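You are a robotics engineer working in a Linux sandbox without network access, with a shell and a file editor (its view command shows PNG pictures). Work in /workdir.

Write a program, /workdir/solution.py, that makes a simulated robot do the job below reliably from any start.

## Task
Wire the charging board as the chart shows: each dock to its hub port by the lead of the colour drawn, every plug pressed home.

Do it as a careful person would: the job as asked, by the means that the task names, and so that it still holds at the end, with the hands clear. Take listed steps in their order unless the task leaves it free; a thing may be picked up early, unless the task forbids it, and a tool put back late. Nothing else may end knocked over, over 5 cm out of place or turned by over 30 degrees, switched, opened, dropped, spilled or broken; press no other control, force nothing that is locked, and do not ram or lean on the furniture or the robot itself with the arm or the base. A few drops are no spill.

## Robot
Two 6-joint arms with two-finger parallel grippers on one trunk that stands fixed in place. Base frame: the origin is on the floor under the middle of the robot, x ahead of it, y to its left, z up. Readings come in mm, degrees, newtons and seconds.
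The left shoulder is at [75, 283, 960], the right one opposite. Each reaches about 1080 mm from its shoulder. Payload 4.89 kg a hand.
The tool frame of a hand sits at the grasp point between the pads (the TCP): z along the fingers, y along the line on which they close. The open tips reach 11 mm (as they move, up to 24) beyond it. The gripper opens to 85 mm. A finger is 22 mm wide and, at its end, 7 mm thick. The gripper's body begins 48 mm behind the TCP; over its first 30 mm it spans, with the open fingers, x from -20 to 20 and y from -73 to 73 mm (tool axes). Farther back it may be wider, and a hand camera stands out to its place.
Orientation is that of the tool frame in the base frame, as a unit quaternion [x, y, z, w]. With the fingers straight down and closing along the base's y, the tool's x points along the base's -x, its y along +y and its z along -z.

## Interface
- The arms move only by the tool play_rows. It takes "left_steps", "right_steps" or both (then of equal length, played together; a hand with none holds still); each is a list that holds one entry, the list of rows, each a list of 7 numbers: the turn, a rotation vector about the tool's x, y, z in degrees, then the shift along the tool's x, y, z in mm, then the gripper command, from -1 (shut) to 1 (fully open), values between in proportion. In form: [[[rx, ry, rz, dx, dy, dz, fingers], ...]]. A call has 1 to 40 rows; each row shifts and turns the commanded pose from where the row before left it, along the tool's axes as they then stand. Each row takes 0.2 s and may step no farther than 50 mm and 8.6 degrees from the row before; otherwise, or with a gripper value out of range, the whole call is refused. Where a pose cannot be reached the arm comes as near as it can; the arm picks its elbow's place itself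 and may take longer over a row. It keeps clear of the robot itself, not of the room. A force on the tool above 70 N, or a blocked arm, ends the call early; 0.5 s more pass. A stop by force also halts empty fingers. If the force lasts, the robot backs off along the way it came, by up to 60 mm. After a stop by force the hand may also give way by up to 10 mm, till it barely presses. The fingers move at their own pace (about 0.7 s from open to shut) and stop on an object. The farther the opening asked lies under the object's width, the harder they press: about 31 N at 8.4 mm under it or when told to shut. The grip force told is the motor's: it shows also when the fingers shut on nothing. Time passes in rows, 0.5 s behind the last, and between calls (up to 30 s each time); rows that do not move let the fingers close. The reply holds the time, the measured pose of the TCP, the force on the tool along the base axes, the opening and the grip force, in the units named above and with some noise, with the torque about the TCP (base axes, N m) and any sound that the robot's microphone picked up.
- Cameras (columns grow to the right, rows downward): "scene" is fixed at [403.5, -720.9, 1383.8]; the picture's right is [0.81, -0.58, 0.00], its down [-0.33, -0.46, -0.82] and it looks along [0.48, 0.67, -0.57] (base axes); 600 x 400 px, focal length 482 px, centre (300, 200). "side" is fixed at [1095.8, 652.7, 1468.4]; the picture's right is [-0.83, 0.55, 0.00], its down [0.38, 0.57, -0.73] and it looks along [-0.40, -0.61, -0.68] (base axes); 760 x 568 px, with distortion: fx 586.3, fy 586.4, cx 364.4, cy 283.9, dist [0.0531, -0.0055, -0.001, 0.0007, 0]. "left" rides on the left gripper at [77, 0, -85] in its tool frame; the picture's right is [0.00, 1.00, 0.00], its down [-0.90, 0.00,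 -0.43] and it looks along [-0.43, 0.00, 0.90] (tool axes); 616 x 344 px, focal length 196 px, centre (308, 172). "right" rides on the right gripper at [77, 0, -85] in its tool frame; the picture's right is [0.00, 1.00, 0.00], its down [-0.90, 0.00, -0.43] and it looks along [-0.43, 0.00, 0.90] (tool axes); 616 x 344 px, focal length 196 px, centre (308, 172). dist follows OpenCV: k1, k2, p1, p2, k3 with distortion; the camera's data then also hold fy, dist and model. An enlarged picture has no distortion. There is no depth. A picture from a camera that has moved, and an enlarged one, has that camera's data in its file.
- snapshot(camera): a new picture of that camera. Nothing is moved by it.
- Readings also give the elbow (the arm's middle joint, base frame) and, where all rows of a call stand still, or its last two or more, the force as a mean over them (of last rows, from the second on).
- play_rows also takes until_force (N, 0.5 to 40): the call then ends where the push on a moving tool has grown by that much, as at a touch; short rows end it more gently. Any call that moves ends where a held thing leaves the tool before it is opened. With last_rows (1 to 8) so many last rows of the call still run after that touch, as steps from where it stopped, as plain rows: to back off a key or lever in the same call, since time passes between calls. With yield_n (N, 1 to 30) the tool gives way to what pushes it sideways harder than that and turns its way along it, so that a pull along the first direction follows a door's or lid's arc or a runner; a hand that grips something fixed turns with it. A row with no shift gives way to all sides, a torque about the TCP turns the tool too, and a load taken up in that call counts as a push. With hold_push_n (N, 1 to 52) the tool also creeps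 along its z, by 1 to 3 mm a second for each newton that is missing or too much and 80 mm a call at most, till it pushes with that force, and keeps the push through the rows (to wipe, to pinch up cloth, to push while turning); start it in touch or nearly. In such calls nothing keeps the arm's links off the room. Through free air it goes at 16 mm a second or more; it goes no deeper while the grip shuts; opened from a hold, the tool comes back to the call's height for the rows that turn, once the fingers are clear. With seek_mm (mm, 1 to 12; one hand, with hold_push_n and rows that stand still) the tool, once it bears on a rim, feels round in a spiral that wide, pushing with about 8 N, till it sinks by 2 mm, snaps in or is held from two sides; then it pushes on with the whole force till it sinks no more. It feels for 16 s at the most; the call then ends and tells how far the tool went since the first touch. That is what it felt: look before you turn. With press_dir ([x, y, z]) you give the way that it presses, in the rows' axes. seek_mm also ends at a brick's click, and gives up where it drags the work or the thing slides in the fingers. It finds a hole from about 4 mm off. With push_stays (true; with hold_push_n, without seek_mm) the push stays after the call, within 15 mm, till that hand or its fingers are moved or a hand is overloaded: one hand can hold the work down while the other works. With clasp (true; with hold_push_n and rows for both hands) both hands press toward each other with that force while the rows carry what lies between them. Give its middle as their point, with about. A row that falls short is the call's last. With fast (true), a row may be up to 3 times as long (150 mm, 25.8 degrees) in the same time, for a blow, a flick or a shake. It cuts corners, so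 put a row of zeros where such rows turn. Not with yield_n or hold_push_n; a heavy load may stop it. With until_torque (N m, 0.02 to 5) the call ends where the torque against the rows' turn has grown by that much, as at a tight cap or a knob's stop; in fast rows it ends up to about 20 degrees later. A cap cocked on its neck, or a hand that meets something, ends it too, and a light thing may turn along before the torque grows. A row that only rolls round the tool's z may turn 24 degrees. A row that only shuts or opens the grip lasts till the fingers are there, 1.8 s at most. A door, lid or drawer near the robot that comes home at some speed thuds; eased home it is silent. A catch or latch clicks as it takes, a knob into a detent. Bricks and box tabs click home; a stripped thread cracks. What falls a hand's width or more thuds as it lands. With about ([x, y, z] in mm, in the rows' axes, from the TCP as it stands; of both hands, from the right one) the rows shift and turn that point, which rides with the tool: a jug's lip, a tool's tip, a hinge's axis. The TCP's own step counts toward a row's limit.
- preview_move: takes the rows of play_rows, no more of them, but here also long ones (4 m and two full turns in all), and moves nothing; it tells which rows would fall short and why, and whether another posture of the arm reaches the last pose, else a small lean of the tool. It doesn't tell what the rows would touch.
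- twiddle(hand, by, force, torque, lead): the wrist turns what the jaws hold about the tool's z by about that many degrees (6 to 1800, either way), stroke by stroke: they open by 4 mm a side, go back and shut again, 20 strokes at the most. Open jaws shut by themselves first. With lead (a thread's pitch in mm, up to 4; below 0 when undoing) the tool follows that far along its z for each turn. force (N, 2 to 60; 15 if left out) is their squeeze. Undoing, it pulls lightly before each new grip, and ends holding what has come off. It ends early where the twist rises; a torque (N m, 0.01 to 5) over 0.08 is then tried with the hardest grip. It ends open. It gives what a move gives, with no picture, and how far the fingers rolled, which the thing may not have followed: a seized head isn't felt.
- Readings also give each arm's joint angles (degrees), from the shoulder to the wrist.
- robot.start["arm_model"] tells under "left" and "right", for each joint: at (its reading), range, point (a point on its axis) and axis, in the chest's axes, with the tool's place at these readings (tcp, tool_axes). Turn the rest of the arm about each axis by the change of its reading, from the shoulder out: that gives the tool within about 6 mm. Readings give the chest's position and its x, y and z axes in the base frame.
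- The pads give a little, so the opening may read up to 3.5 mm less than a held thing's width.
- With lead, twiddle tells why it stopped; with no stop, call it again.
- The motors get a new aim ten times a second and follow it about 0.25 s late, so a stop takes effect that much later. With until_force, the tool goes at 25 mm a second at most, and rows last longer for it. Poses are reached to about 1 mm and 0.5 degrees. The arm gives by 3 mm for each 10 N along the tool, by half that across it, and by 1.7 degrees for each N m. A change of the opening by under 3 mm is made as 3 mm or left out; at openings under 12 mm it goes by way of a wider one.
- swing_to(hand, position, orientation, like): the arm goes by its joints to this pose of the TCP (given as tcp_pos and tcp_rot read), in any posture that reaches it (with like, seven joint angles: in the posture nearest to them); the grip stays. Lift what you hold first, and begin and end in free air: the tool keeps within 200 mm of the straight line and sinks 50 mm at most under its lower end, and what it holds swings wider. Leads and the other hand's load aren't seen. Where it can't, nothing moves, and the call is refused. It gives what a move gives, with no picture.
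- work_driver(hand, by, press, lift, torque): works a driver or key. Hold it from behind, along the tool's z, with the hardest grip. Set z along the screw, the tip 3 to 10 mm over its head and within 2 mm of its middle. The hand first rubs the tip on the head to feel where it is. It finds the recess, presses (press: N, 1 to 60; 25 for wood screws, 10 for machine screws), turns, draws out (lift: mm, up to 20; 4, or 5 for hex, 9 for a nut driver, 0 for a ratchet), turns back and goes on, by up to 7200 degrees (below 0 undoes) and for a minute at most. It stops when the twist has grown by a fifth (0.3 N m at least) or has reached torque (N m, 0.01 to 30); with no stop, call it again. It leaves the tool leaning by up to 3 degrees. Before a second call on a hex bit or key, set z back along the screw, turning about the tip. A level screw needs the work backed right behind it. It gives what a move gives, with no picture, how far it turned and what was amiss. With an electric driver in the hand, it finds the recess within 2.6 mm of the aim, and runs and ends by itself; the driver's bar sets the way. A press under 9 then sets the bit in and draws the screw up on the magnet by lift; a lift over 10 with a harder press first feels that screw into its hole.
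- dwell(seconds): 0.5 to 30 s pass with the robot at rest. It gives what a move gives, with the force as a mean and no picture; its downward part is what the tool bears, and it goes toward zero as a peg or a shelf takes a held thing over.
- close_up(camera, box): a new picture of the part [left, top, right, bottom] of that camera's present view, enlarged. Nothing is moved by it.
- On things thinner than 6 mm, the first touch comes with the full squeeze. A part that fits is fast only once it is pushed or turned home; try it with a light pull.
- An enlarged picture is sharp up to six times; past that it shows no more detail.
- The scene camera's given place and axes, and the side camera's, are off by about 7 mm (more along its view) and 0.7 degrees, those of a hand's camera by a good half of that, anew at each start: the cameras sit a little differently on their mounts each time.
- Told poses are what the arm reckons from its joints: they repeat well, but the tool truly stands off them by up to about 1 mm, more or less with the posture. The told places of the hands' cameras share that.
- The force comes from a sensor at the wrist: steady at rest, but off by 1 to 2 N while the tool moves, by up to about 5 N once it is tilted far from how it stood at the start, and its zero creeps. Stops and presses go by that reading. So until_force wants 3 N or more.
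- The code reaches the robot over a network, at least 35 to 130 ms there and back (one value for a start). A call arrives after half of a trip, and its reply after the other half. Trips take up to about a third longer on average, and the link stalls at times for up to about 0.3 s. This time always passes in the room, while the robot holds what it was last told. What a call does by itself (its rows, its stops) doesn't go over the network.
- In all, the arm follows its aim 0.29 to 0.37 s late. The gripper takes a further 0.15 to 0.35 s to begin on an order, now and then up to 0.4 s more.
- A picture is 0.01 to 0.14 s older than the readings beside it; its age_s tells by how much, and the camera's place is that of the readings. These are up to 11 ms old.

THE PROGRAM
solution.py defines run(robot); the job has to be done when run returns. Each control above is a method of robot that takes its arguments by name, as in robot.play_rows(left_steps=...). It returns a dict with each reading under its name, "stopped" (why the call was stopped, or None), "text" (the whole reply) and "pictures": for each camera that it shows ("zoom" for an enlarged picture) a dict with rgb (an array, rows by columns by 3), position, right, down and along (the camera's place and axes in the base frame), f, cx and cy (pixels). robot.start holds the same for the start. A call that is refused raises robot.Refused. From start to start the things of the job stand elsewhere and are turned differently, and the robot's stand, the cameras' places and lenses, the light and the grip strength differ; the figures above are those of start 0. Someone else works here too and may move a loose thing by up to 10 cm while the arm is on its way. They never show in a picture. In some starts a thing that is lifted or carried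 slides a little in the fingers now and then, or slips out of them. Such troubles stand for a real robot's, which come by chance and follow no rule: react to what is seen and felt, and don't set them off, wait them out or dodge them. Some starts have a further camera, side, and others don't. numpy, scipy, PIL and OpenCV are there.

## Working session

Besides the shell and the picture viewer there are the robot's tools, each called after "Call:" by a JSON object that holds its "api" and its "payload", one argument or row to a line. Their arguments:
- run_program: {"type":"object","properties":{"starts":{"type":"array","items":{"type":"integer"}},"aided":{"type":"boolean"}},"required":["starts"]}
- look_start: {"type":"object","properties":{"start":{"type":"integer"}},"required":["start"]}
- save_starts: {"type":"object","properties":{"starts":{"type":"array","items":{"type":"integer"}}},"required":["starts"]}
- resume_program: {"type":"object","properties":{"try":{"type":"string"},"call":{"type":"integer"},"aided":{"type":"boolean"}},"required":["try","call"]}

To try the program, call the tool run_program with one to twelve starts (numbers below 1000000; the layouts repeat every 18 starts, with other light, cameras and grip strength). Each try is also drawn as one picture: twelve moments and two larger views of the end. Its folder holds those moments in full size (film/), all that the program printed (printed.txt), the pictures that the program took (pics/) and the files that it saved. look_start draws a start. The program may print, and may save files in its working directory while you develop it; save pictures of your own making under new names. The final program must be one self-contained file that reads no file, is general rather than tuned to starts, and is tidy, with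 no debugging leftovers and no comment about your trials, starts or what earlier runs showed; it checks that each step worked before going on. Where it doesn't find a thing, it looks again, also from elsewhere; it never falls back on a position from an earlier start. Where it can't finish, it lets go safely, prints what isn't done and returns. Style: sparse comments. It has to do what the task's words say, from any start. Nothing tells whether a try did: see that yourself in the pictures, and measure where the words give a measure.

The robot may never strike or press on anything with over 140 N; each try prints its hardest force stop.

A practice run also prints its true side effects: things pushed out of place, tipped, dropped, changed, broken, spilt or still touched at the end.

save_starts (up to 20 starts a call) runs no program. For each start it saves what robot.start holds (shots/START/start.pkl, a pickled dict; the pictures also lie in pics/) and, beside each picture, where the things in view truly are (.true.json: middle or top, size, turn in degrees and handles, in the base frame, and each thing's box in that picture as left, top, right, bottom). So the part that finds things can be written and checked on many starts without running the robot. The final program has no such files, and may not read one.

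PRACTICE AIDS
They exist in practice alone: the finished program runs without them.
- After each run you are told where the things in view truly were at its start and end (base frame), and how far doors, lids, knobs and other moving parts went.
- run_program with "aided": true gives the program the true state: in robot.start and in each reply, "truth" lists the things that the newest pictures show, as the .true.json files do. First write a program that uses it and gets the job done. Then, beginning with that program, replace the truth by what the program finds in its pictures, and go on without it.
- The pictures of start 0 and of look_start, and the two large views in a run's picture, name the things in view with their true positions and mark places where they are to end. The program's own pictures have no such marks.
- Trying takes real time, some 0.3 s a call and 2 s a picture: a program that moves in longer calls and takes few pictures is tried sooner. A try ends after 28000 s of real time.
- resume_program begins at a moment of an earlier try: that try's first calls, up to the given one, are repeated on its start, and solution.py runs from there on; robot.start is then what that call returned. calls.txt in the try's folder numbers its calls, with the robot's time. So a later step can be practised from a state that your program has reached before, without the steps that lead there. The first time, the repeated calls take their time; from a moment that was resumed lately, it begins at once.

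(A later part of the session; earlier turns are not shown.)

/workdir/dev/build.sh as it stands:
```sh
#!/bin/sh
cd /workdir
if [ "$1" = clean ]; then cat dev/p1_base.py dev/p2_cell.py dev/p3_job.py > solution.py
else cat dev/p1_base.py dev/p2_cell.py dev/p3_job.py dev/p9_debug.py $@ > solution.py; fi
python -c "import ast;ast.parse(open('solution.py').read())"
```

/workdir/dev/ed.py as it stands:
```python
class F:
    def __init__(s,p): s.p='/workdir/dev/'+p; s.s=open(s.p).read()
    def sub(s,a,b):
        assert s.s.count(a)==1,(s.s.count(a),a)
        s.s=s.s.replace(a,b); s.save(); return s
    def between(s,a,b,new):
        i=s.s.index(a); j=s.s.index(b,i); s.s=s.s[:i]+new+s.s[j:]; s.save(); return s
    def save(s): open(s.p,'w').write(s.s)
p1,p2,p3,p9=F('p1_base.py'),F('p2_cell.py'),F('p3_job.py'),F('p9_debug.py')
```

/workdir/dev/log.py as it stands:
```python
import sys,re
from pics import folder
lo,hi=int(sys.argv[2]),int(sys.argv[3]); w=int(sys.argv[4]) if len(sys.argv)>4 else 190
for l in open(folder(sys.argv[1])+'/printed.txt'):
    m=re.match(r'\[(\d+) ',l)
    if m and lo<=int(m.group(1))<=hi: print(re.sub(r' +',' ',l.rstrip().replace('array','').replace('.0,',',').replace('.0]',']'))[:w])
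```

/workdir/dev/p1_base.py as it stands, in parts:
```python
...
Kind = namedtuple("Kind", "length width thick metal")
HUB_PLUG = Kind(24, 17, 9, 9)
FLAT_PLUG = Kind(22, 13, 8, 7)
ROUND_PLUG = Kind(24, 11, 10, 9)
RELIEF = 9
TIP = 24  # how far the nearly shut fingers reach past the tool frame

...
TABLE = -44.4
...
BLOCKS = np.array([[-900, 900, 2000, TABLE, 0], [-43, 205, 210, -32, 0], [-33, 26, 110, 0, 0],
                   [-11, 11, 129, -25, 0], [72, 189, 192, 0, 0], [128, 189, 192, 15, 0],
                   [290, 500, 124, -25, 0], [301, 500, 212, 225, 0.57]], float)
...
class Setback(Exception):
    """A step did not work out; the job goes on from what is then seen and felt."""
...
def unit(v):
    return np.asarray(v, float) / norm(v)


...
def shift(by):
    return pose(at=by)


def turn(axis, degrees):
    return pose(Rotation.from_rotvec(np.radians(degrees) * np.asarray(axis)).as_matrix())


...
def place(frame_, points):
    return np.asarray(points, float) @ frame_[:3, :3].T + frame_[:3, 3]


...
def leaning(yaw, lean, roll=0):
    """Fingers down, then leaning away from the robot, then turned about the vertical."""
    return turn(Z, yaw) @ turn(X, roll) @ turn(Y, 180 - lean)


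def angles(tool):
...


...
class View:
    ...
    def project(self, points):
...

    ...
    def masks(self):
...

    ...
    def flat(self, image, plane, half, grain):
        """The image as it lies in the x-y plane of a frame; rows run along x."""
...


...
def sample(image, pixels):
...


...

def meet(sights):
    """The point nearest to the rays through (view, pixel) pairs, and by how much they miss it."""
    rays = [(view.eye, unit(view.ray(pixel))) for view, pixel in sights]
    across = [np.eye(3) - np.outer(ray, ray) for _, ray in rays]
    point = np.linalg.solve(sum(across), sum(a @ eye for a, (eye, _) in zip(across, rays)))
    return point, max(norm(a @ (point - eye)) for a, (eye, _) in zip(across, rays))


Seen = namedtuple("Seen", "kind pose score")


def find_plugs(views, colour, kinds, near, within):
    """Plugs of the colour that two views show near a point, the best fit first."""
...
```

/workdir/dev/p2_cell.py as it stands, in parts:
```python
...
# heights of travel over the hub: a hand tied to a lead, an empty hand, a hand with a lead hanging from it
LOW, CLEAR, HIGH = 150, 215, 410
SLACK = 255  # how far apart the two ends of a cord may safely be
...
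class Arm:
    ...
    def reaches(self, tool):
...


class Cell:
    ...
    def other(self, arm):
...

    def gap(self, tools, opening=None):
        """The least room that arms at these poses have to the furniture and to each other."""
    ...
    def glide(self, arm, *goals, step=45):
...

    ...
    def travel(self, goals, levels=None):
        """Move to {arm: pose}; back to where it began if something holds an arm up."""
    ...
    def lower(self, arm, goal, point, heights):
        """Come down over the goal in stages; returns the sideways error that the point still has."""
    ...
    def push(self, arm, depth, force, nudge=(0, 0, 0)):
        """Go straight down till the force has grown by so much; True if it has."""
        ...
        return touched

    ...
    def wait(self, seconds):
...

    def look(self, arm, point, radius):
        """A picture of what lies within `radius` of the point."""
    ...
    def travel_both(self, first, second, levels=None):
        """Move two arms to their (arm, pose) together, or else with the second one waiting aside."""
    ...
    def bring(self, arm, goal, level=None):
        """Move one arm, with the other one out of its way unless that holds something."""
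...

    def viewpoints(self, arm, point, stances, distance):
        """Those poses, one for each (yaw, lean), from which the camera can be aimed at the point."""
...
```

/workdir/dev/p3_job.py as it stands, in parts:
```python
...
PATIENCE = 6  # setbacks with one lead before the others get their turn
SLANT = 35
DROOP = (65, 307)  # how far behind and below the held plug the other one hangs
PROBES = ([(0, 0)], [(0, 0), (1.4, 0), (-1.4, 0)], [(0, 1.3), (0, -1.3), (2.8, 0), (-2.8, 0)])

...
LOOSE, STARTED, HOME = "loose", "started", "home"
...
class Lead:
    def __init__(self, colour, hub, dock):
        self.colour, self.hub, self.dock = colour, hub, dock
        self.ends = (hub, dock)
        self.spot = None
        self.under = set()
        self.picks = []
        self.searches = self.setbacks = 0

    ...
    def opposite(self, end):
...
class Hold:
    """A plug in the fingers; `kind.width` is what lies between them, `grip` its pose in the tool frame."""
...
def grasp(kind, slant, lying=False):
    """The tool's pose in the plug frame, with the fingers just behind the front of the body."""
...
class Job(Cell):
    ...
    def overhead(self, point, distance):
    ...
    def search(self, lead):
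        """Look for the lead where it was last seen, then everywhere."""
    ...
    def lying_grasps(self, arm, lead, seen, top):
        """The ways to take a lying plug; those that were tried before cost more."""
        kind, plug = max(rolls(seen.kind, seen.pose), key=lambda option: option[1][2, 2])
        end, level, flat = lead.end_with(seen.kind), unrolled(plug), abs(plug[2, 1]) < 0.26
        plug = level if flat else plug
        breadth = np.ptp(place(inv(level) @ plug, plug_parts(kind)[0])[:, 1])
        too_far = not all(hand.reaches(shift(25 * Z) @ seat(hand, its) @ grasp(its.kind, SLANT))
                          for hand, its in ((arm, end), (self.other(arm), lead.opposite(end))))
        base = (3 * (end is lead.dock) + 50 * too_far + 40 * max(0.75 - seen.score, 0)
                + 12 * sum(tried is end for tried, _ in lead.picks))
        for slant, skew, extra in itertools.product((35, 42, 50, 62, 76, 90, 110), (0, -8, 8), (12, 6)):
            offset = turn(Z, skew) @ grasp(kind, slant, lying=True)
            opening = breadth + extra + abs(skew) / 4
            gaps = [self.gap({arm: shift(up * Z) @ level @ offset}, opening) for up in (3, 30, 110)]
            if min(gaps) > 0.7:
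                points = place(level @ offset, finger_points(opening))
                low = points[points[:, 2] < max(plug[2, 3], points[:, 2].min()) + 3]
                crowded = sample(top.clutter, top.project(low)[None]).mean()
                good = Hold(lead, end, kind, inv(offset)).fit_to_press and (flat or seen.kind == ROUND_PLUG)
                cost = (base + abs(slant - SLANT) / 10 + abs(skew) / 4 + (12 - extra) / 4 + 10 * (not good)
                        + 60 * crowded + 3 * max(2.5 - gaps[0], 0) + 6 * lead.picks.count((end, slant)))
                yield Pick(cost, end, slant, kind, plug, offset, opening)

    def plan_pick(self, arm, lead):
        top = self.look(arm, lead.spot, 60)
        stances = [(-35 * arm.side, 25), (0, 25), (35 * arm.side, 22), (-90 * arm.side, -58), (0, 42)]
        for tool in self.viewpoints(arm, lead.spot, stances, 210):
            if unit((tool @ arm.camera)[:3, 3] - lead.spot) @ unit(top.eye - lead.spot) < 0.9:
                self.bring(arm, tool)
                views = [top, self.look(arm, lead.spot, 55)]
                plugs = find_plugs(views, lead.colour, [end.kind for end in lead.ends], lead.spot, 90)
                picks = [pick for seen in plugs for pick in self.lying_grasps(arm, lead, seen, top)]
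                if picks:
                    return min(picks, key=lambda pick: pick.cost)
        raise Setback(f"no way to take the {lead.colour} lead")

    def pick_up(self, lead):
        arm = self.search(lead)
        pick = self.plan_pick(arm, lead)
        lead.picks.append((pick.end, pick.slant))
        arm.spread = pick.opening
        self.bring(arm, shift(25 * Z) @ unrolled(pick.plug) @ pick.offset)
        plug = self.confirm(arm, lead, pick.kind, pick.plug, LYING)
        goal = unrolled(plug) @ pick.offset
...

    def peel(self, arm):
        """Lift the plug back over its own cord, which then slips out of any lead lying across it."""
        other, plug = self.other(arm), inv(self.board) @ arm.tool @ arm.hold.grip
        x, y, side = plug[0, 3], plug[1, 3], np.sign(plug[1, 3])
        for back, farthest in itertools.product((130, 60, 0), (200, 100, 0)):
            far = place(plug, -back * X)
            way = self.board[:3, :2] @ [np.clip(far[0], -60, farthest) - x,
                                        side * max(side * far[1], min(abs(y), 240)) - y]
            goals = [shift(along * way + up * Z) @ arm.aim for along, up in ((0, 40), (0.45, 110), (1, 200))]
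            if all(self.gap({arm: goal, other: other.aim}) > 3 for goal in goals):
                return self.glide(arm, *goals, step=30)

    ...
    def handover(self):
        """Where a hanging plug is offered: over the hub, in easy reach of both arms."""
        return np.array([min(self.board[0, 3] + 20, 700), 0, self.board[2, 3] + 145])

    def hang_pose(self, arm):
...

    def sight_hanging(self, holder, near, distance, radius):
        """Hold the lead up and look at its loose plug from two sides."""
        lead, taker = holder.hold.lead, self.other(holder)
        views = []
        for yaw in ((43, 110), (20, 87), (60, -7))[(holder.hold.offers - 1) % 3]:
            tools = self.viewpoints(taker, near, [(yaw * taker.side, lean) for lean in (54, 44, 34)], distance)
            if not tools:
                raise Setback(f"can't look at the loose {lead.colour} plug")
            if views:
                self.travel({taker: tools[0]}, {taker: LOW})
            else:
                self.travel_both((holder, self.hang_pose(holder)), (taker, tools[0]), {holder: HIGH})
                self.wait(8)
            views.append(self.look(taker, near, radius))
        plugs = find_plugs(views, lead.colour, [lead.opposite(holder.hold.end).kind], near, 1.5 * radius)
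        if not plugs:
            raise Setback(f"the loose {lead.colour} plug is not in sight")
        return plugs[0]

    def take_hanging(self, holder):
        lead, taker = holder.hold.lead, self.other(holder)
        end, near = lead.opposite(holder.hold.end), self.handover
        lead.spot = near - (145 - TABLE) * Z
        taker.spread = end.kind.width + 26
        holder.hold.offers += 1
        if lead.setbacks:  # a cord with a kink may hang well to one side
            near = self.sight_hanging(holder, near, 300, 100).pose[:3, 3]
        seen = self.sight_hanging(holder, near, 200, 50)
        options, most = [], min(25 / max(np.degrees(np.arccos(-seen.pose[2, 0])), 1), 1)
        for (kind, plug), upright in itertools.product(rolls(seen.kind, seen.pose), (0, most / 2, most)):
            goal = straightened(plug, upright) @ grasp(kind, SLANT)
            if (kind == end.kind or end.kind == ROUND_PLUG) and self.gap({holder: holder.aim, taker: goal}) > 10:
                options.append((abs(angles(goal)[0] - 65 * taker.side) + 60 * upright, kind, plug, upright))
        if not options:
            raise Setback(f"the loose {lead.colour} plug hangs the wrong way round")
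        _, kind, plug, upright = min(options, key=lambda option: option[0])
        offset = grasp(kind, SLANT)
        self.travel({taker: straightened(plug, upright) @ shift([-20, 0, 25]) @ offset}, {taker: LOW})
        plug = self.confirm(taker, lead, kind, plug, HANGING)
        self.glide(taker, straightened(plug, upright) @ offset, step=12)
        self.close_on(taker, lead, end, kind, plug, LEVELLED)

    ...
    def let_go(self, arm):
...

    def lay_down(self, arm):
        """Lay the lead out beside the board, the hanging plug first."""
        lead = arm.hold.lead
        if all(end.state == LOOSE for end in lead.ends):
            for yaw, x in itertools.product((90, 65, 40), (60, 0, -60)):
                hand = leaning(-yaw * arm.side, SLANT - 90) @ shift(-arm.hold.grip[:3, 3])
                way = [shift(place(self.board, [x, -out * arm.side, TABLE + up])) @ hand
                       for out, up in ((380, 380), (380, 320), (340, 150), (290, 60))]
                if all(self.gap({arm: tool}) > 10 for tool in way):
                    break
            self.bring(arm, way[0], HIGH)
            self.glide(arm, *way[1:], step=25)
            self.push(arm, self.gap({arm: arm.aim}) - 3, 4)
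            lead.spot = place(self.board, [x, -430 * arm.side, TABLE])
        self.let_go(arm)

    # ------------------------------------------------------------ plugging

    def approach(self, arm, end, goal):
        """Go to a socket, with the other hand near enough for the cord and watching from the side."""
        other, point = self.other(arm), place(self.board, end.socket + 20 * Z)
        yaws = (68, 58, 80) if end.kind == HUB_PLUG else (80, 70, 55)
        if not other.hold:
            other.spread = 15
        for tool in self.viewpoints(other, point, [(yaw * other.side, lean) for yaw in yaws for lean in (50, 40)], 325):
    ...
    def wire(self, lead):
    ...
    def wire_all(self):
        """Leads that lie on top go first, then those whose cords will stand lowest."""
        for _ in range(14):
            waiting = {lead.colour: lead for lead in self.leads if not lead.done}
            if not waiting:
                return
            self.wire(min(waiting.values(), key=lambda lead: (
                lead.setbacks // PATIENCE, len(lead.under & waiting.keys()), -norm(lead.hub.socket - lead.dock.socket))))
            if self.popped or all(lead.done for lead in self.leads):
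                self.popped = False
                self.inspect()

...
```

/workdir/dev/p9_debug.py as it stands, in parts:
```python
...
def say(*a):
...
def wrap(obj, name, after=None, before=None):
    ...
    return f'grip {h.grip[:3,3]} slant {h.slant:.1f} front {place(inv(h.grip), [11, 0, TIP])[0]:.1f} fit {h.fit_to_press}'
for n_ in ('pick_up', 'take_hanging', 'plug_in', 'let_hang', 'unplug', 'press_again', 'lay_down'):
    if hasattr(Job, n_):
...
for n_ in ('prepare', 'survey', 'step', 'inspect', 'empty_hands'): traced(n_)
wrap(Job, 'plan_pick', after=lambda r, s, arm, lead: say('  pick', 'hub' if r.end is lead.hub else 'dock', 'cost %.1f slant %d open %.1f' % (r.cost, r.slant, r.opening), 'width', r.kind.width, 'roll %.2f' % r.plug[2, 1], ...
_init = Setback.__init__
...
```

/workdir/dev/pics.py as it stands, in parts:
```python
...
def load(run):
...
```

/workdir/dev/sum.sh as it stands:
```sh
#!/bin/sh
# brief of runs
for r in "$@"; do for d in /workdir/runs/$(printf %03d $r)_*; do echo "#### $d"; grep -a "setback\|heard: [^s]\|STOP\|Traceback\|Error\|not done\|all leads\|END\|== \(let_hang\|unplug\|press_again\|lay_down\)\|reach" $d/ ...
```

View /workdir/v/m.png

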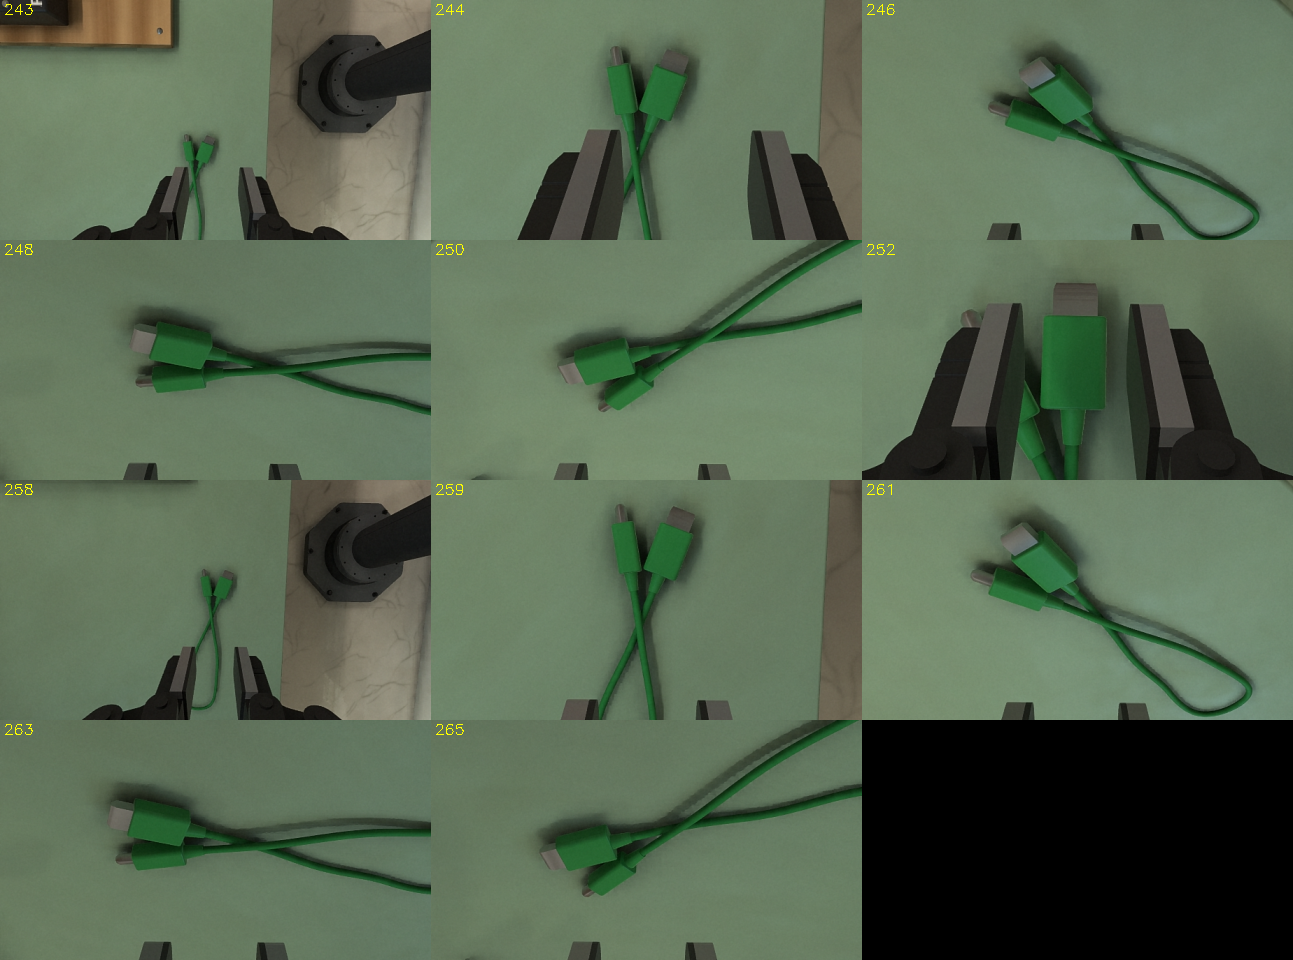

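```bash
cd /workdir && python dev/log.py 23_11 66 140 230; python dev/pics.py 23_11 4 0.5 77-124; cp v/m.png v/a.png; python dev/log.py 23_13 66 100 230; python dev/pics.py 23_13 4 0.5 70-97; cp v/m.png v/b.png;  python dev/log.py 23_8 190 256 230; python dev/pics.py 23_8 4 0.5 195-252; cp v/m.png v/c.png
```

```text
[66 143s] == pick_up blue
[71 152s] find_plugs [(13, ([ 824.3 , -376.09, 744.57]), 163, ([-0.01, -0.13]), 0.9, 1.0), (17, ([ 783.69, -364.32, 745.25]), 164, ([-0. , 0.04]), 0.86, 1.0)] []
[71 152s] pick hub cost 0.0 slant 35 open 28.9 width 17 roll -0.00 tool [-105.86 -54.95 0. ]
[73 158s] fit 1 blue 17 moved [ 0.25 -0.16 -0.01 -0. -0.01 -0.19] score 0.97 cov 1.00
[75 161s] push 4 True nudge [-1.02 0.31 0. ] tool [ 779.8 -379.6 762.6] err [1.51 0.23 0. ] F [3.3, -0.9, 4.3]
[77 163s] fit 1 blue 17 moved [ 0.05 0.63 -0. 0. -0.01 -0.06] score 0.77 cov 1.00
[77 163s] right open 16.8 44.1 grip [-6.12 -0.63 23.93] slant 34.8 front 9.8 fit True
[78 166s] == take_hanging right blue
[83 182s] find_plugs [(13, ([711.6 , 8.63, 930.13]), -167, ([-1. , -0.05]), 0.83, 1.0)] []
[85 185s] fit 1 blue 13 moved [ 0.01 0.51 0.11 -1.39 -0.16 0.09] score 0.99 cov 1.00
[88 188s] fit 1 blue 13 moved [ 0.01 0.45 -0.06 -0. 0.07 -0. ] score 0.95 cov 0.99
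[88 188s] left open 13.2 43.6 grip [ 4.37 -0.45 19.6 ] slant 34.8 front 7.4 fit True
[88 188s] == plug_in left blue
[91 214s] socket [101. 0. 0.] off [ 0.37 -0.18 0. ] score 0.97
[92 214s] socket [101. 0. 0.] off [-0.45 -0.46 0. ] score 0.97
[92 214s] fit 2 blue 13 moved [ 0.1 0.39 0.89 -0.01 0.78 -0.05] score 0.74 cov 0.97 [ 813.65 -110.7 814.99] tilt 0.6 []
[92 214s] left open 12.9 44.0 grip [ 5.16 -0.84 19.17] slant 34.0 front 7.3 fit True
[95 218s] push 11 True nudge [ 0.19 -0.14 0. ] tool [ 808.2 -110.3 818.6] err [-0.3 -0.27 0. ] F [1.1, -0.2, 1.3] tip [ 0.12 -0.7 -1.16]
[96 220s] push 22 True nudge 0 tool [ 808.3 -109.9 817. ] err [-0.2 0.13 0. ] F [0.4, -0.5, -0.2] tip [ 0.09 -0.31 -2.78]
[97 222s] ~ heard: snap
[97 222s] push 28 True nudge 0 tool [ 807.9 -109.8 812.7] err [-0.6 0.23 0. ] F [1.2, -0.6, 2.3] tip [ 0.06 -0.22 -7.02]
[99 226s] == plug_in right blue
[102 232s] socket [ 0. -84. 0.] off [0.1 0.54 0. ] score 0.97
[103 232s] socket [ 0. -84. 0.] off [0.15 0.03 0. ] score 0.95
[103 232s] fit 2 blue 17 moved [ 0.2 -0.49 1. -0.02 -11.66 0.13] score 0.95 cov 1.00 [ 713.31 -194.31 820.28] tilt 11.5 []
[103 232s] right open 16.8 43.4 grip [-5.18 -0.14 23.52] slant 46.5 front 12.1 fit False
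[104 233s] !! setback the blue plug needs a new grip
[104 233s] == unplug blue
[106 238s] fit 1 blue 13 moved [ 0.1 0.34 -0.03 -0.33 -0.17 -0.49] score 0.99 cov 1.00
[106 238s] proud blue [101. 0. 0.] -0.09
[109 241s] fit 1 blue 13 moved [-0.04 1.12 -0.04 -0. 0.21 -0.14] score 0.85 cov 0.99
[109 241s] left open 12.9 43.9 grip [ 4.18 -1.12 19.1 ] slant 34.8 front 7.9 fit True
[110 242s] ~ heard: pop
[111 242s] fit 1 blue 13 moved [-0.23 0.19 -0.02 -0. 0.16 -0.05] score 0.89 cov 0.98
[111 242s] left open 12.9 44.0 grip [ 4.03 -1.3 18.92] slant 34.7 front 8.1 fit True
[111 242s] == let_hang right blue
[114 266s] == take_hanging left blue
[119 279s] find_plugs [(17, ([719.23, -7. , 938.64]), -108, ([-0.94, -0.1 ]), 0.67, 0.77)] []
[124 294s] find_plugs [(17, ([718.9 , -7.76, 938.77]), -102, ([-0.95, -0.04]), 0.89, 0.7)] []
[126 299s] fit 1 blue 17 moved [ 0.01 -3.02 -1.59 0.48 0.18 -0.23] score 0.81 cov 1.00
[129 302s] fit 1 blue 17 moved [ 0. -0.02 -0.31 -0.01 0.14 0.1 ] score 0.69 cov 0.96
[129 302s] right open 16.8 43.8 grip [ 4.19 0.02 19.88] slant 34.9 front 7.3 fit True
[129 302s] == plug_in left blue
[132 323s] socket [101. 0. 0.] off [ 0.27 -0.12 0. ] score 0.96
[133 323s] socket [101. 0. 0.] off [-0.49 -0.36 0. ] score 0.97
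[133 323s] fit 2 blue 13 moved [ 0.48 -0.33 0.23 -0. -0.75 0.05] score 0.65 cov 1.00 [ 814.3 -109.7 814.85] tilt 0.9 []
[133 323s] left open 12.9 43.9 grip [ 4.5 -0.98 19.18] slant 35.4 front 7.7 fit True
[136 327s] push 11 True nudge [-0.28 0.32 0. ] tool [ 807. -109.6 816. ] err [-0.08 0.34 0. ] F [1.2, -0.8, 1.4] tip [ 0.12 -0.24 -3.17]
[137 330s] ~ heard: snap
[137 330s] push 22 True nudge 0 tool [ 807.1 -109.5 811.9] err [0.02 0.44 0. ] F [1.9, -0.7, 2.4] tip [ 0.07 0.08 -7.31]
[139 332s] == plug_in right blue
[69 155s] find_plugs [(17, ([605.32, 266.37, 744.12]), 33, ([ 0.01, -0.02]), 0.96, 1.0), (13, ([640.78, 289.23, 743.56]), 33, ([0. , 0.06]), 0.94, 1.0), (17, ([649.55, 292.52, 695.72]), -146, ([-0.01, 0.72]), 0.63, 1.0), (13, ([60
[69 155s] pick hub cost 0.0 slant 35 open 28.9 width 17 roll -0.00 tool [122.87 -55.38 0. ]
[71 162s] fit 1 purple 17 moved [-0.51 0.25 -0.01 -0.01 -0. 0.05] score 0.88 cov 1.00
[73 166s] push 4 True nudge [-0.44 -0.93 -0. ] tool [596.4 281.2 762.4] err [0.7 1.1 0. ] F [2.1, -3.1, 6.4]
[75 167s] fit 1 purple 17 moved [ 0.37 -0.46 0. 0. -0.01 0.04] score 0.78 cov 1.00
[75 167s] left open 16.8 33.0 grip [-5.35 0.46 24.72] slant 35.0 front 8.8 fit True
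[76 170s] == take_hanging left purple
[81 186s] find_plugs [] []
[81 186s] !! setback the loose purple plug is not in sight
[81 186s] == take_hanging left purple
[86 202s] find_plugs [] []
[86 202s] !! setback the loose purple plug is not in sight
[86 202s] == take_hanging left purple
[91 217s] find_plugs [(13, ([721.9 , -33.42, 959.76]), 74, ([-0.65, 0.76]), 0.63, 0.7)] []
[96 232s] find_plugs [(13, ([721.7 , -33.11, 959.71]), 83, ([-0.65, 0.76]), 0.77, 0.5)] []
[98 235s] fit 1 purple 13 moved [ 0.01 0.35 0.05 -0.61 -0.07 -0.42] score 0.99 cov 1.00
[190 402s] == pick_up orange
[195 409s] find_plugs [(17, ([830.99, 322.32, 744.7 ]), 29, ([ 0.01, -0.03]), 0.96, 1.0), (11, ([859.47, 326.25, 744.91]), 20, ([-0. , -0.01]), 0.93, 1.0)] []
[195 409s] pick hub cost 0.7 slant 42 open 28.9 width 17 roll -0.00 tool [118.76 -48.59 -0. ]
[197 415s] fit 1 orange 17 moved [-0.03 0.04 -0. 0.01 -0.01 0.12] score 0.89 cov 1.00
[199 418s] push 4 False nudge [-1.18 -2.73 -0. ] tool [823.2 336.2 764.7] err [1.15 2.47 2.94] F [-0.3, -0.7, 5.3]
[201 419s] fit 1 orange 17 moved [-0.34 0.26 -0. 0. -0.01 -0.03] score 0.79 cov 1.00
[201 419s] left open 16.8 25.7 grip [-4.77 -0.26 25.34] slant 41.9 front 9.5 fit True
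[202 422s] == take_hanging left orange
[207 438s] find_plugs [] []
[207 438s] !! setback the loose orange plug is not in sight
[207 438s] == take_hanging left orange
[212 454s] find_plugs [] []
[212 454s] !! setback the loose orange plug is not in sight
[212 454s] == take_hanging left orange
[217 467s] find_plugs [] []
[217 467s] !! setback the loose orange plug is not in sight
[217 467s] == lay_down left orange
[220 479s] push 4 False nudge 0 tool [724.4 351. 766.8] err [0.85 2.6 1.28] F [-2, 0.5, 1.5] tip [ 60.77 271.87 -33.53]
[222 482s] == pick_up orange
[228 488s] find_plugs [(17, ([723.99, 333.32, 746.33]), 43, ([-0.13, -0.01]), 0.91, 1.0)] []
[228 488s] pick hub cost 12.0 slant 35 open 28.9 width 17 roll -0.00 tool [132.9 -47.63 0. ]
[230 493s] fit 1 orange 17 moved [-0.19 0.4 -0.01 0. -0. 0.11] score 0.96 cov 1.00
[232 496s] push 4 False nudge [-0.58 -2.16 -0. ] tool [715. 344.2 765.3] err [1.1 2.25 1.2 ] F [-0.5, -0.5, 2.3]
[234 497s] fit 1 orange 17 moved [-0.15 0.15 -0. 0. 0.01 -0. ] score 0.94 cov 1.00
[234 497s] left open 16.8 25.3 grip [-4.7 -0.15 22.92] slant 35.0 front 9.9 fit True
[235 500s] == take_hanging left orange
[240 516s] find_plugs [] []
[240 516s] !! setback the loose orange plug is not in sight
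[240 516s] == take_hanging left orange
[245 532s] find_plugs [(11, ([705.53, 55.4 , 938.8 ]), -163, ([-0.95, -0.22]), 0.66, 0.86)] []
[250 546s] find_plugs [(11, ([705.43, 55.55, 939.21]), 5, ([-0.95, 0.2 ]), 0.86, 0.8)] []
[252 548s] fit 1 orange 11 moved [-0. -0.05 -1.21 0.82 0.07 -0.18] score 0.96 cov 1.00
[255 551s] fit 1 orange 11 moved [ 0.02 0.34 0.49 -0. -0.05 0.05] score 0.91 cov 0.98
[255 551s] right open 11.2 25.9 grip [ 2.98 -0.34 18.76] slant 34.8 front 8.9 fit True
[255 551s] == plug_in right orange
```

View /workdir/v/a.png

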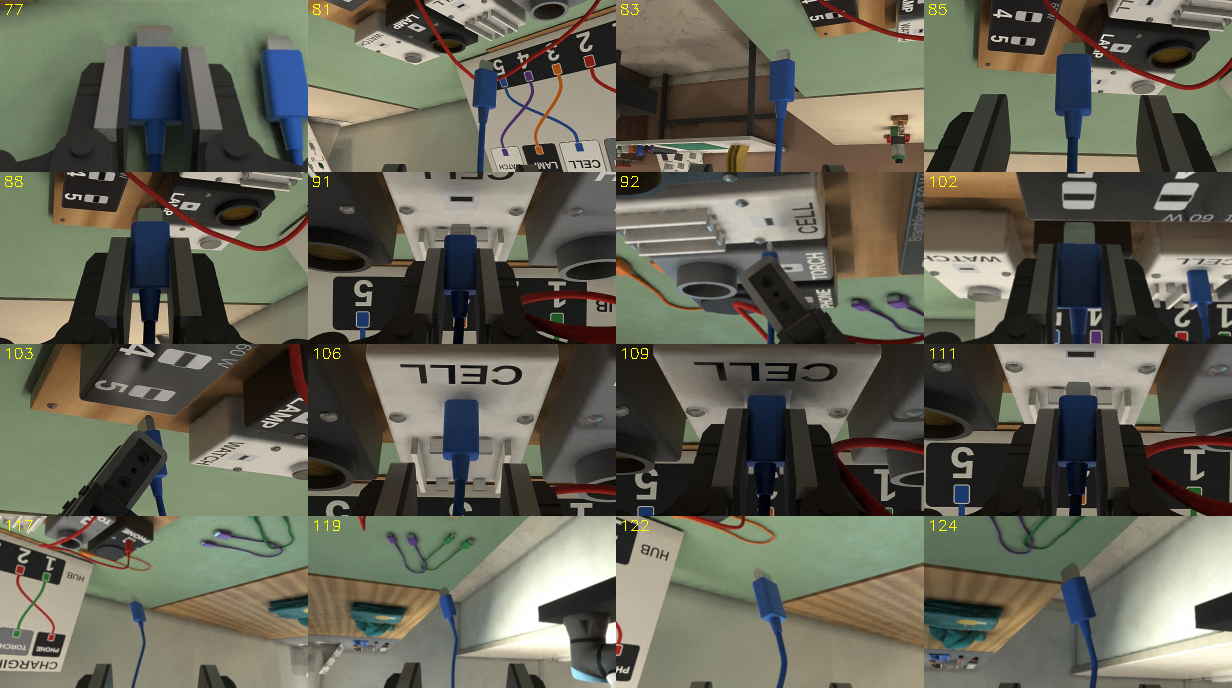

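View /workdir/v/b.png

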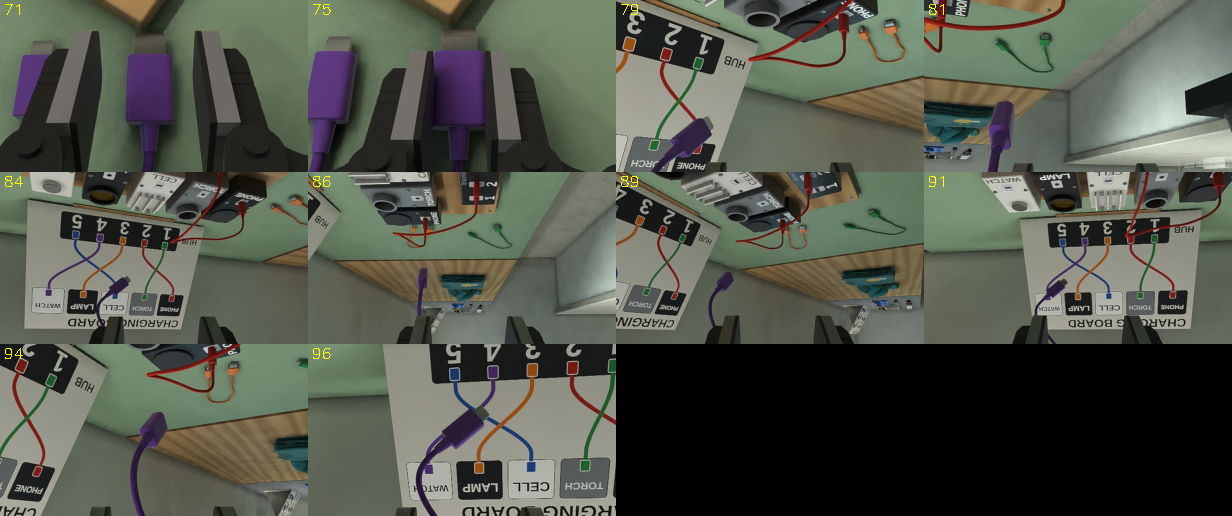

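View /workdir/v/c.png

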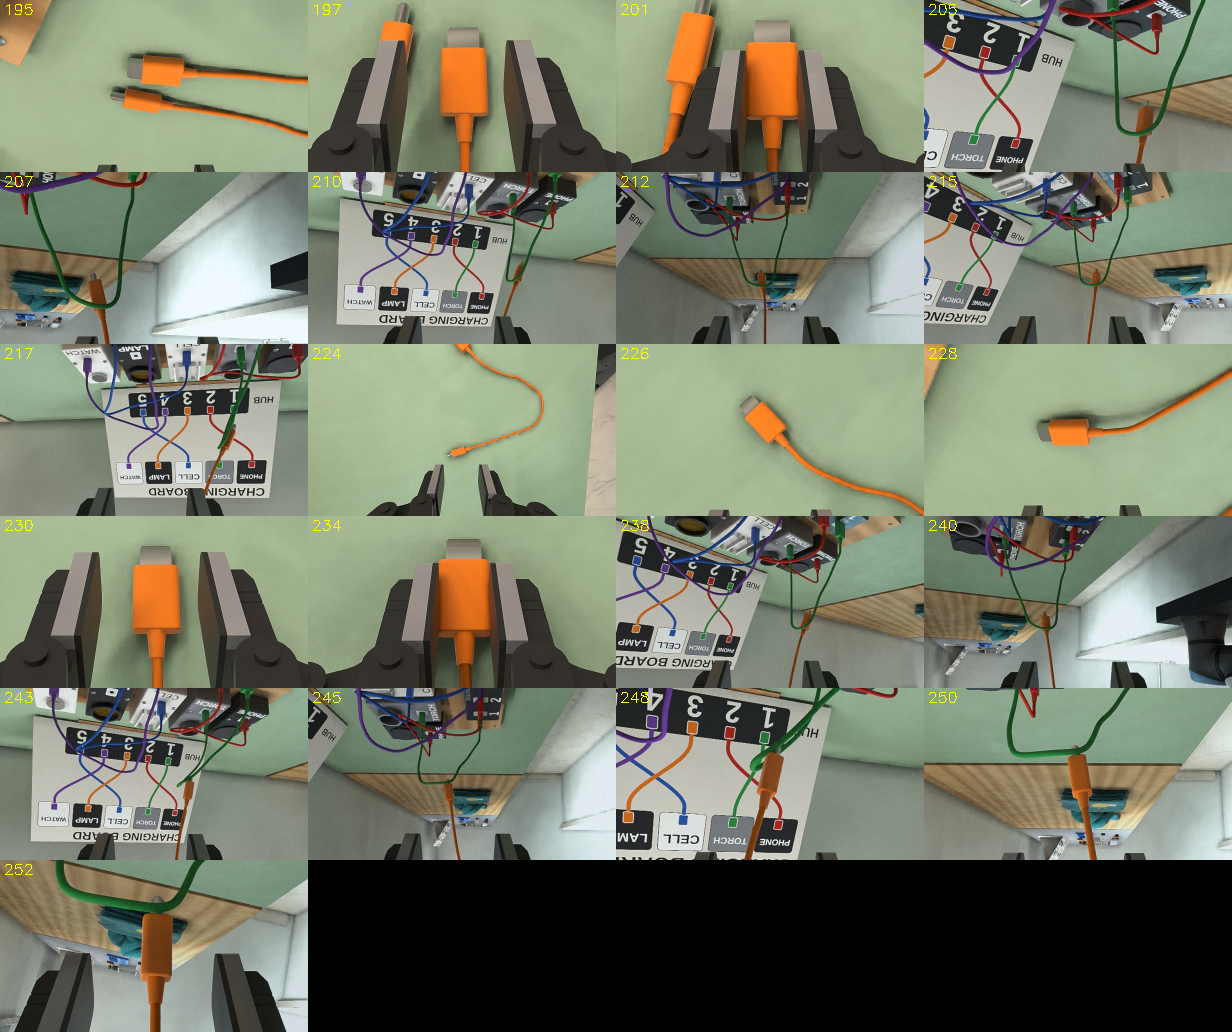

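```bash
cd /workdir && cat > dev/t31.py <<'E'
exec(open('/workdir/dev/h.py').read())
class R: pass
r=R(); r.start=pickle.load(open(f'shots/0/start.pkl','rb'))
J=Job(r); J.blocks=BLOCKS; J.board=shift([755,0,784.4])
grip=inv(grasp(HUB_PLUG,35,True))
for arm in J.arms:
  for lean in (-55,-70,-85):
    for yaw in (90,75):
      row=[]
      for x in (585,650,700,730,760):
        ok=[h for h in range(140,300,10) if arm.reaches(shift([x,62*arm.side,784.4+h+315])@leaning(-yaw*arm.side,lean)@shift(-grip[:3,3])) and arm.reaches(shift([x+15,62*arm.side,784.4+h+315])@leaning(-yaw*arm.side,lean)@shift(-grip[:3,3]))]
        row.append((x,(min(ok),max(ok)) if ok else None))
      print(arm.name,lean,yaw,row)
arm=J.arms[0]
for x in (585,700,740):
  J.board=shift([x-20,0,784.4])
  for h in (145,200):
    for d in (200,290):
      print(x,h,d,[(y,len(J.viewpoints(arm,np.array([x,0,784.4+h]),[(y,l) for l in (54,44,34)],d))) for y in (0,25,55,85,105,115,125,135)])
E
python dev/t31.py
```

```text
right -55 90 [(585, (140, 290)), (650, (140, 290)), (700, (140, 280)), (730, (140, 250)), (760, (140, 210))]
right -55 75 [(585, (140, 290)), (650, (140, 240)), (700, (140, 180)), (730, (140, 140)), (760, None)]
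right -70 90 [(585, (140, 290)), (650, (140, 290)), (700, (140, 290)), (730, (140, 290)), (760, (140, 290))]
right -70 75 [(585, (140, 290)), (650, (140, 280)), (700, (140, 220)), (730, (140, 180)), (760, None)]
right -85 90 [(585, None), (650, None), (700, None), (730, None), (760, None)]
right -85 75 [(585, None), (650, None), (700, None), (730, None), (760, None)]
left -55 90 [(585, (140, 290)), (650, (140, 290)), (700, (140, 280)), (730, (140, 250)), (760, (140, 210))]
left -55 75 [(585, (140, 290)), (650, (140, 240)), (700, (140, 180)), (730, (140, 140)), (760, None)]
left -70 90 [(585, (140, 290)), (650, (140, 290)), (700, (140, 290)), (730, (140, 290)), (760, (140, 290))]
left -70 75 [(585, (140, 290)), (650, (140, 280)), (700, (140, 220)), (730, (140, 180)), (760, None)]
left -85 90 [(585, None), (650, None), (700, None), (730, None), (760, None)]
left -85 75 [(585, None), (650, None), (700, None), (730, None), (760, None)]
585 145 200 [(0, 3), (25, 3), (55, 3), (85, 3), (105, 3), (115, 3), (125, 3), (135, 3)]
585 145 290 [(0, 3), (25, 3), (55, 3), (85, 3), (105, 3), (115, 3), (125, 3), (135, 3)]
585 200 200 [(0, 3), (25, 3), (55, 3), (85, 3), (105, 3), (115, 3), (125, 3), (135, 3)]
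585 200 290 [(0, 3), (25, 3), (55, 3), (85, 3), (105, 3), (115, 3), (125, 3), (135, 3)]
700 145 200 [(0, 3), (25, 3), (55, 3), (85, 3), (105, 3), (115, 3), (125, 3), (135, 2)]
700 145 290 [(0, 3), (25, 3), (55, 3), (85, 3), (105, 3), (115, 3), (125, 3), (135, 0)]
700 200 200 [(0, 3), (25, 3), (55, 3), (85, 3), (105, 3), (115, 3), (125, 3), (135, 1)]
700 200 290 [(0, 3), (25, 3), (55, 3), (85, 3), (105, 3), (115, 3), (125, 0), (135, 0)]
740 145 200 [(0, 3), (25, 3), (55, 3), (85, 3), (105, 3), (115, 3), (125, 3), (135, 1)]
740 145 290 [(0, 3), (25, 3), (55, 3), (85, 3), (105, 3), (115, 3), (125, 0), (135, 0)]
740 200 200 [(0, 3), (25, 3), (55, 3), (85, 3), (105, 3), (115, 3), (125, 2), (135, 0)]
740 200 290 [(0, 3), (25, 3), (55, 3), (85, 3), (105, 3), (115, 3), (125, 0), (135, 0)]
```

```bash
cd /workdir && python - <<'E'
exec(open('dev/ed.py').read())
p2.sub("LOW, CLEAR, HIGH = 150, 215, 410","LOW, CLEAR, HIGH = 150, 215, 450")
p1.sub('''ROUND_PLUG = Kind(24, 11, 10, 9)
''','''ROUND_PLUG = Kind(24, 11, 10, 9)
CORD = Kind(0, 4.7, 4.7, 0)
''')
p1.sub('''def meet(sights):''','''def free_stretches(view, colour, centre):
    """Level frames along the cord, where it has room for a finger on either side."""
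    stretches = []
    for yaw in range(0, 180, 12):
        plane = shift(centre) @ turn(Z, yaw)
        own, every = (view.flat(mask, plane, (140, 140), 1) for mask in (view.masks[colour], view.clutter))
        lone = cv2.boxFilter(every, -1, (41, 29), normalize=False) < 29 * (CORD.width + 1.5)
        straight = cv2.blur(own, (1, 23)) > 0.95
        stretches += [plane @ shift([i - 140, j - 140, 0]) for i, j in np.argwhere(lone & straight)[::15]]
    return stretches


def meet(sights):''')
p3.sub('''DROOP = (65, 307)''','''OFFER = 200  # how high over the hub a hanging plug is offered
DROOP = (65, 307)''')
p3.sub("min(self.board[0, 3] + 20, 700), 0, self.board[2, 3] + 145])","min(self.board[0, 3] + 20, 715), 0, self.board[2, 3] + OFFER])")
p3.between('    def sight_hanging','''        options, most =''','''    def sight_hanging(self, holder):
        """Hold the lead up and look at its loose plug from one side after another."""
        hold, taker, views = holder.hold, self.other(holder), []
        lead, kind = hold.lead, hold.lead.opposite(hold.end).kind
        for yaw, distance, radius in HANGING_VIEWS:
            stances = [((yaw - 12 * (hold.offers - 1)) * taker.side, lean) for lean in (54, 44, 34)]
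            for tool in self.viewpoints(taker, self.handover, stances, distance)[:1]:
                if views:
                    self.travel({taker: tool}, {taker: LOW})
                else:
                    self.travel_both((holder, self.hang_pose(holder)), (taker, tool), {holder: HIGH})
                    self.wait(8)
                view = self.look(taker, self.handover, radius)
                plugs = [seen for earlier in views if parallax(earlier, view, self.handover) > 27
                         for seen in find_plugs([earlier, view], lead.colour, [kind], self.handover, 130)]
                if plugs:
                    return max(plugs, key=lambda seen: seen.score)
                views.append(view)
        raise Setback(f"the loose {lead.colour} plug is not in sight")

    def take_hanging(self, holder):
        lead, taker = holder.hold.lead, self.other(holder)
        end = lead.opposite(holder.hold.end)
        lead.spot = self.handover - (OFFER - TABLE) * Z
        taker.spread = end.kind.width + 26
        holder.hold.offers += 1
        seen = self.sight_hanging(holder)
''')
p3.sub('''PROBES = (''','''# yaw, distance and radius of the looks at a hanging plug
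HANGING_VIEWS = ((55, 200, 50), (115, 200, 50), (85, 290, 85), (25, 290, 85), (55, 290, 110), (112, 290, 110))
PROBES = (''')
p1.sub('''Seen = namedtuple("Seen", "kind pose score")
''','''def parallax(a, b, point):
    return np.degrees(np.arccos(np.clip(unit(a.eye - point) @ unit(b.eye - point), -1, 1)))


Seen = namedtuple("Seen", "kind pose score")
''')
p3.sub('''                crowded = sample(top.clutter, top.project(low)[None]).mean()
''','''                crowded = sample(top.clutter, top.project(low)[None]).mean()
                if crowded > 0.18:
                    continue
''')
p3.sub('''                picks = [pick for seen in plugs for pick in self.lying_grasps(arm, lead, seen, top)]
                if picks:
                    return min(picks, key=lambda pick: pick.cost)
        raise Setback(f"no way to take the {lead.colour} lead")

    def pick_up(self, lead):
        arm = self.search(lead)
        pick = self.plan_pick(arm, lead)
        lead.picks.append((pick.end, pick.slant))
''','''                picks = [pick for seen in plugs for pick in self.lying_grasps(arm, lead, seen, top)]
                if picks:
                    return min(picks, key=lambda pick: pick.cost)

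    def pick_up(self, lead):
        arm = self.search(lead)
        lead.tries += 1
        pick = self.plan_pick(arm, lead) if lead.tries % 3 else None
        if pick is None:
            return self.pinch_cord(lead)
        lead.picks.append((pick.end, pick.slant))
''')
p3.sub("self.searches = self.setbacks = 0","self.searches = self.tries = self.setbacks = 0")
p3.sub('''    def peel(self, arm):''','''    def plan_pinch(self, arm, lead):
        """A tool pose around a free stretch of the cord, on the table if possible."""
        view = self.look(arm, lead.spot, 130)
        for level in (TABLE, BLOCKS[1, 3], 0):
            centre = np.append(lead.spot[:2], self.board[2, 3] + level + CORD.thick / 2)
            stretches = free_stretches(view, lead.colour, centre)
            for stretch in sorted(stretches, key=lambda stretch: abs(norm(stretch[:3, 3] - centre) - 70)):
                for slant, way in itertools.product((90, 70), (0, 180)):
                    tool = stretch @ turn(Z, way) @ grasp(CORD, slant, lying=True) @ shift(13.7 * X)
                    if abs(angles(tool)[0]) < 110 and 1 < self.gap({arm: shift(3 * Z) @ tool}, 20) < 6:
                        return stretch, tool
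        raise Setback(f"no way to take the {lead.colour} lead")

    def pinch_cord(self, lead):
        """Take a lead by its cord, to lay it out anew."""
        arm = self.overhead(lead.spot, 260)
        stretch, goal = self.plan_pinch(arm, lead)
        arm.spread = 20
        self.bring(arm, shift(30 * Z) @ goal)
        self.push(arm, 17, 4, self.lower(arm, goal, TIP * Z, [14]))
        self.grip(arm, 0)
        if not 1.5 < arm.opening < 7:
            self.grip(arm, 24)
            self.glide(arm, shift(40 * Z) @ arm.aim)
            raise Setback(f"the fingers have missed the {lead.colour} cord")
        arm.hold = Hold(lead, lead.hub, CORD, inv(arm.tool) @ stretch)
        self.lay_down(arm)

    def peel(self, arm):''')
p3.between('    def lay_down','    # ------------------------------------------------------------ plugging','''    def lay_down(self, arm):
        """Lay the lead out where there is room beside the board, the hanging plug first."""
        lead = arm.hold.lead
        if all(end.state == LOOSE for end in lead.ends):
            taken = [place(inv(self.board), other.spot) for other in self.leads
                     if other is not lead and not other.done and other.spot is not None]
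            lanes = sorted((60, 0, 120, -60, 170), key=lambda x: -min(
                [90] + [abs(x - spot[0]) for spot in taken if spot[1] * arm.side < 0]))
            for x, yaw in itertools.product(lanes, (90, 65)):
                hand = leaning(-yaw * arm.side, SLANT - 90) @ shift(-arm.hold.grip[:3, 3])
                way = [shift(place(self.board, [x, -out * arm.side, TABLE + up])) @ hand
                       for out, up in ((380, 380), (380, 320), (340, 150), (290, 60))]
                if all(self.gap({arm: tool}) > 10 for tool in way):
                    break
            self.bring(arm, way[0], HIGH)
            self.glide(arm, *way[1:], step=25)
            self.push(arm, self.gap({arm: arm.aim}) - 3, 4)
            lead.spot, lead.searches = place(self.board, [x, -430 * arm.side, TABLE]), 0
        self.let_go(arm)

''')
p3.sub('''            self.wire(min(waiting.values(), key=lambda lead: (
                lead.setbacks // PATIENCE, len(lead.under & waiting.keys()), -norm(lead.hub.socket - lead.dock.socket))))
''','''            self.wire(min(waiting.values(), key=lambda lead: (
                lead.setbacks // PATIENCE,
                any(lead.colour not in waiting[colour].under for colour in lead.under & waiting.keys()),
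                -norm(lead.hub.socket - lead.dock.socket))))
''')
p9.sub("wrap(Job, 'plan_pick', after=lambda r, s, arm, lead: say(","wrap(Job, 'plan_pinch', after=lambda r, s, arm, lead: say('  pinch', r[0][:3, 3], 'tool', r[1][:3, 3], angles(r[1])))\nwrap(Job, 'plan_pick', after=lambda r, s, arm, lead: r and say(")
p9.sub("'press_again', 'lay_down'):","'press_again', 'lay_down', 'pinch_cord'):")
E
sed -i 's/lay_down\\)/lay_down\\|pinch_cord\\)/' dev/sum.sh; cat dev/sum.sh | tail -1 | cut -c1-330; dev/build.sh; python - <<'E'
exec(open('/workdir/dev/h.py').read())
for s in (90,70):
    g=grasp(CORD,s,True); print(s,g[:3,3],place(g,[[-11,0,24],[0,0,24],[11,0,24]]))
E
```

```text
for r in "$@"; do for d in /workdir/runs/$(printf %03d $r)_*; do echo "#### $d"; grep -a "setback\|heard: [^s]\|STOP\|Traceback\|Error\|not done\|all leads\|END\|== \(let_hang\|unplug\|press_again\|lay_down\|pinch_cord\)\|reach" $d/printed.txt | cut -c1-170; echo "pushes: 11:$(grep -ac 'push 11' $d/printed.txt) 22:$(grep -ac 'pu
90 [-13.7    0.    21.65] [[-24.7    0.    -2.35]
 [-13.7    0.    -2.35]
 [ -2.7    0.    -2.35]]
70 [-21.25   0.    23.96] [[-23.37   0.    -2.35]
 [-13.04   0.     1.41]
 [ -2.7    0.     5.17]]
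```

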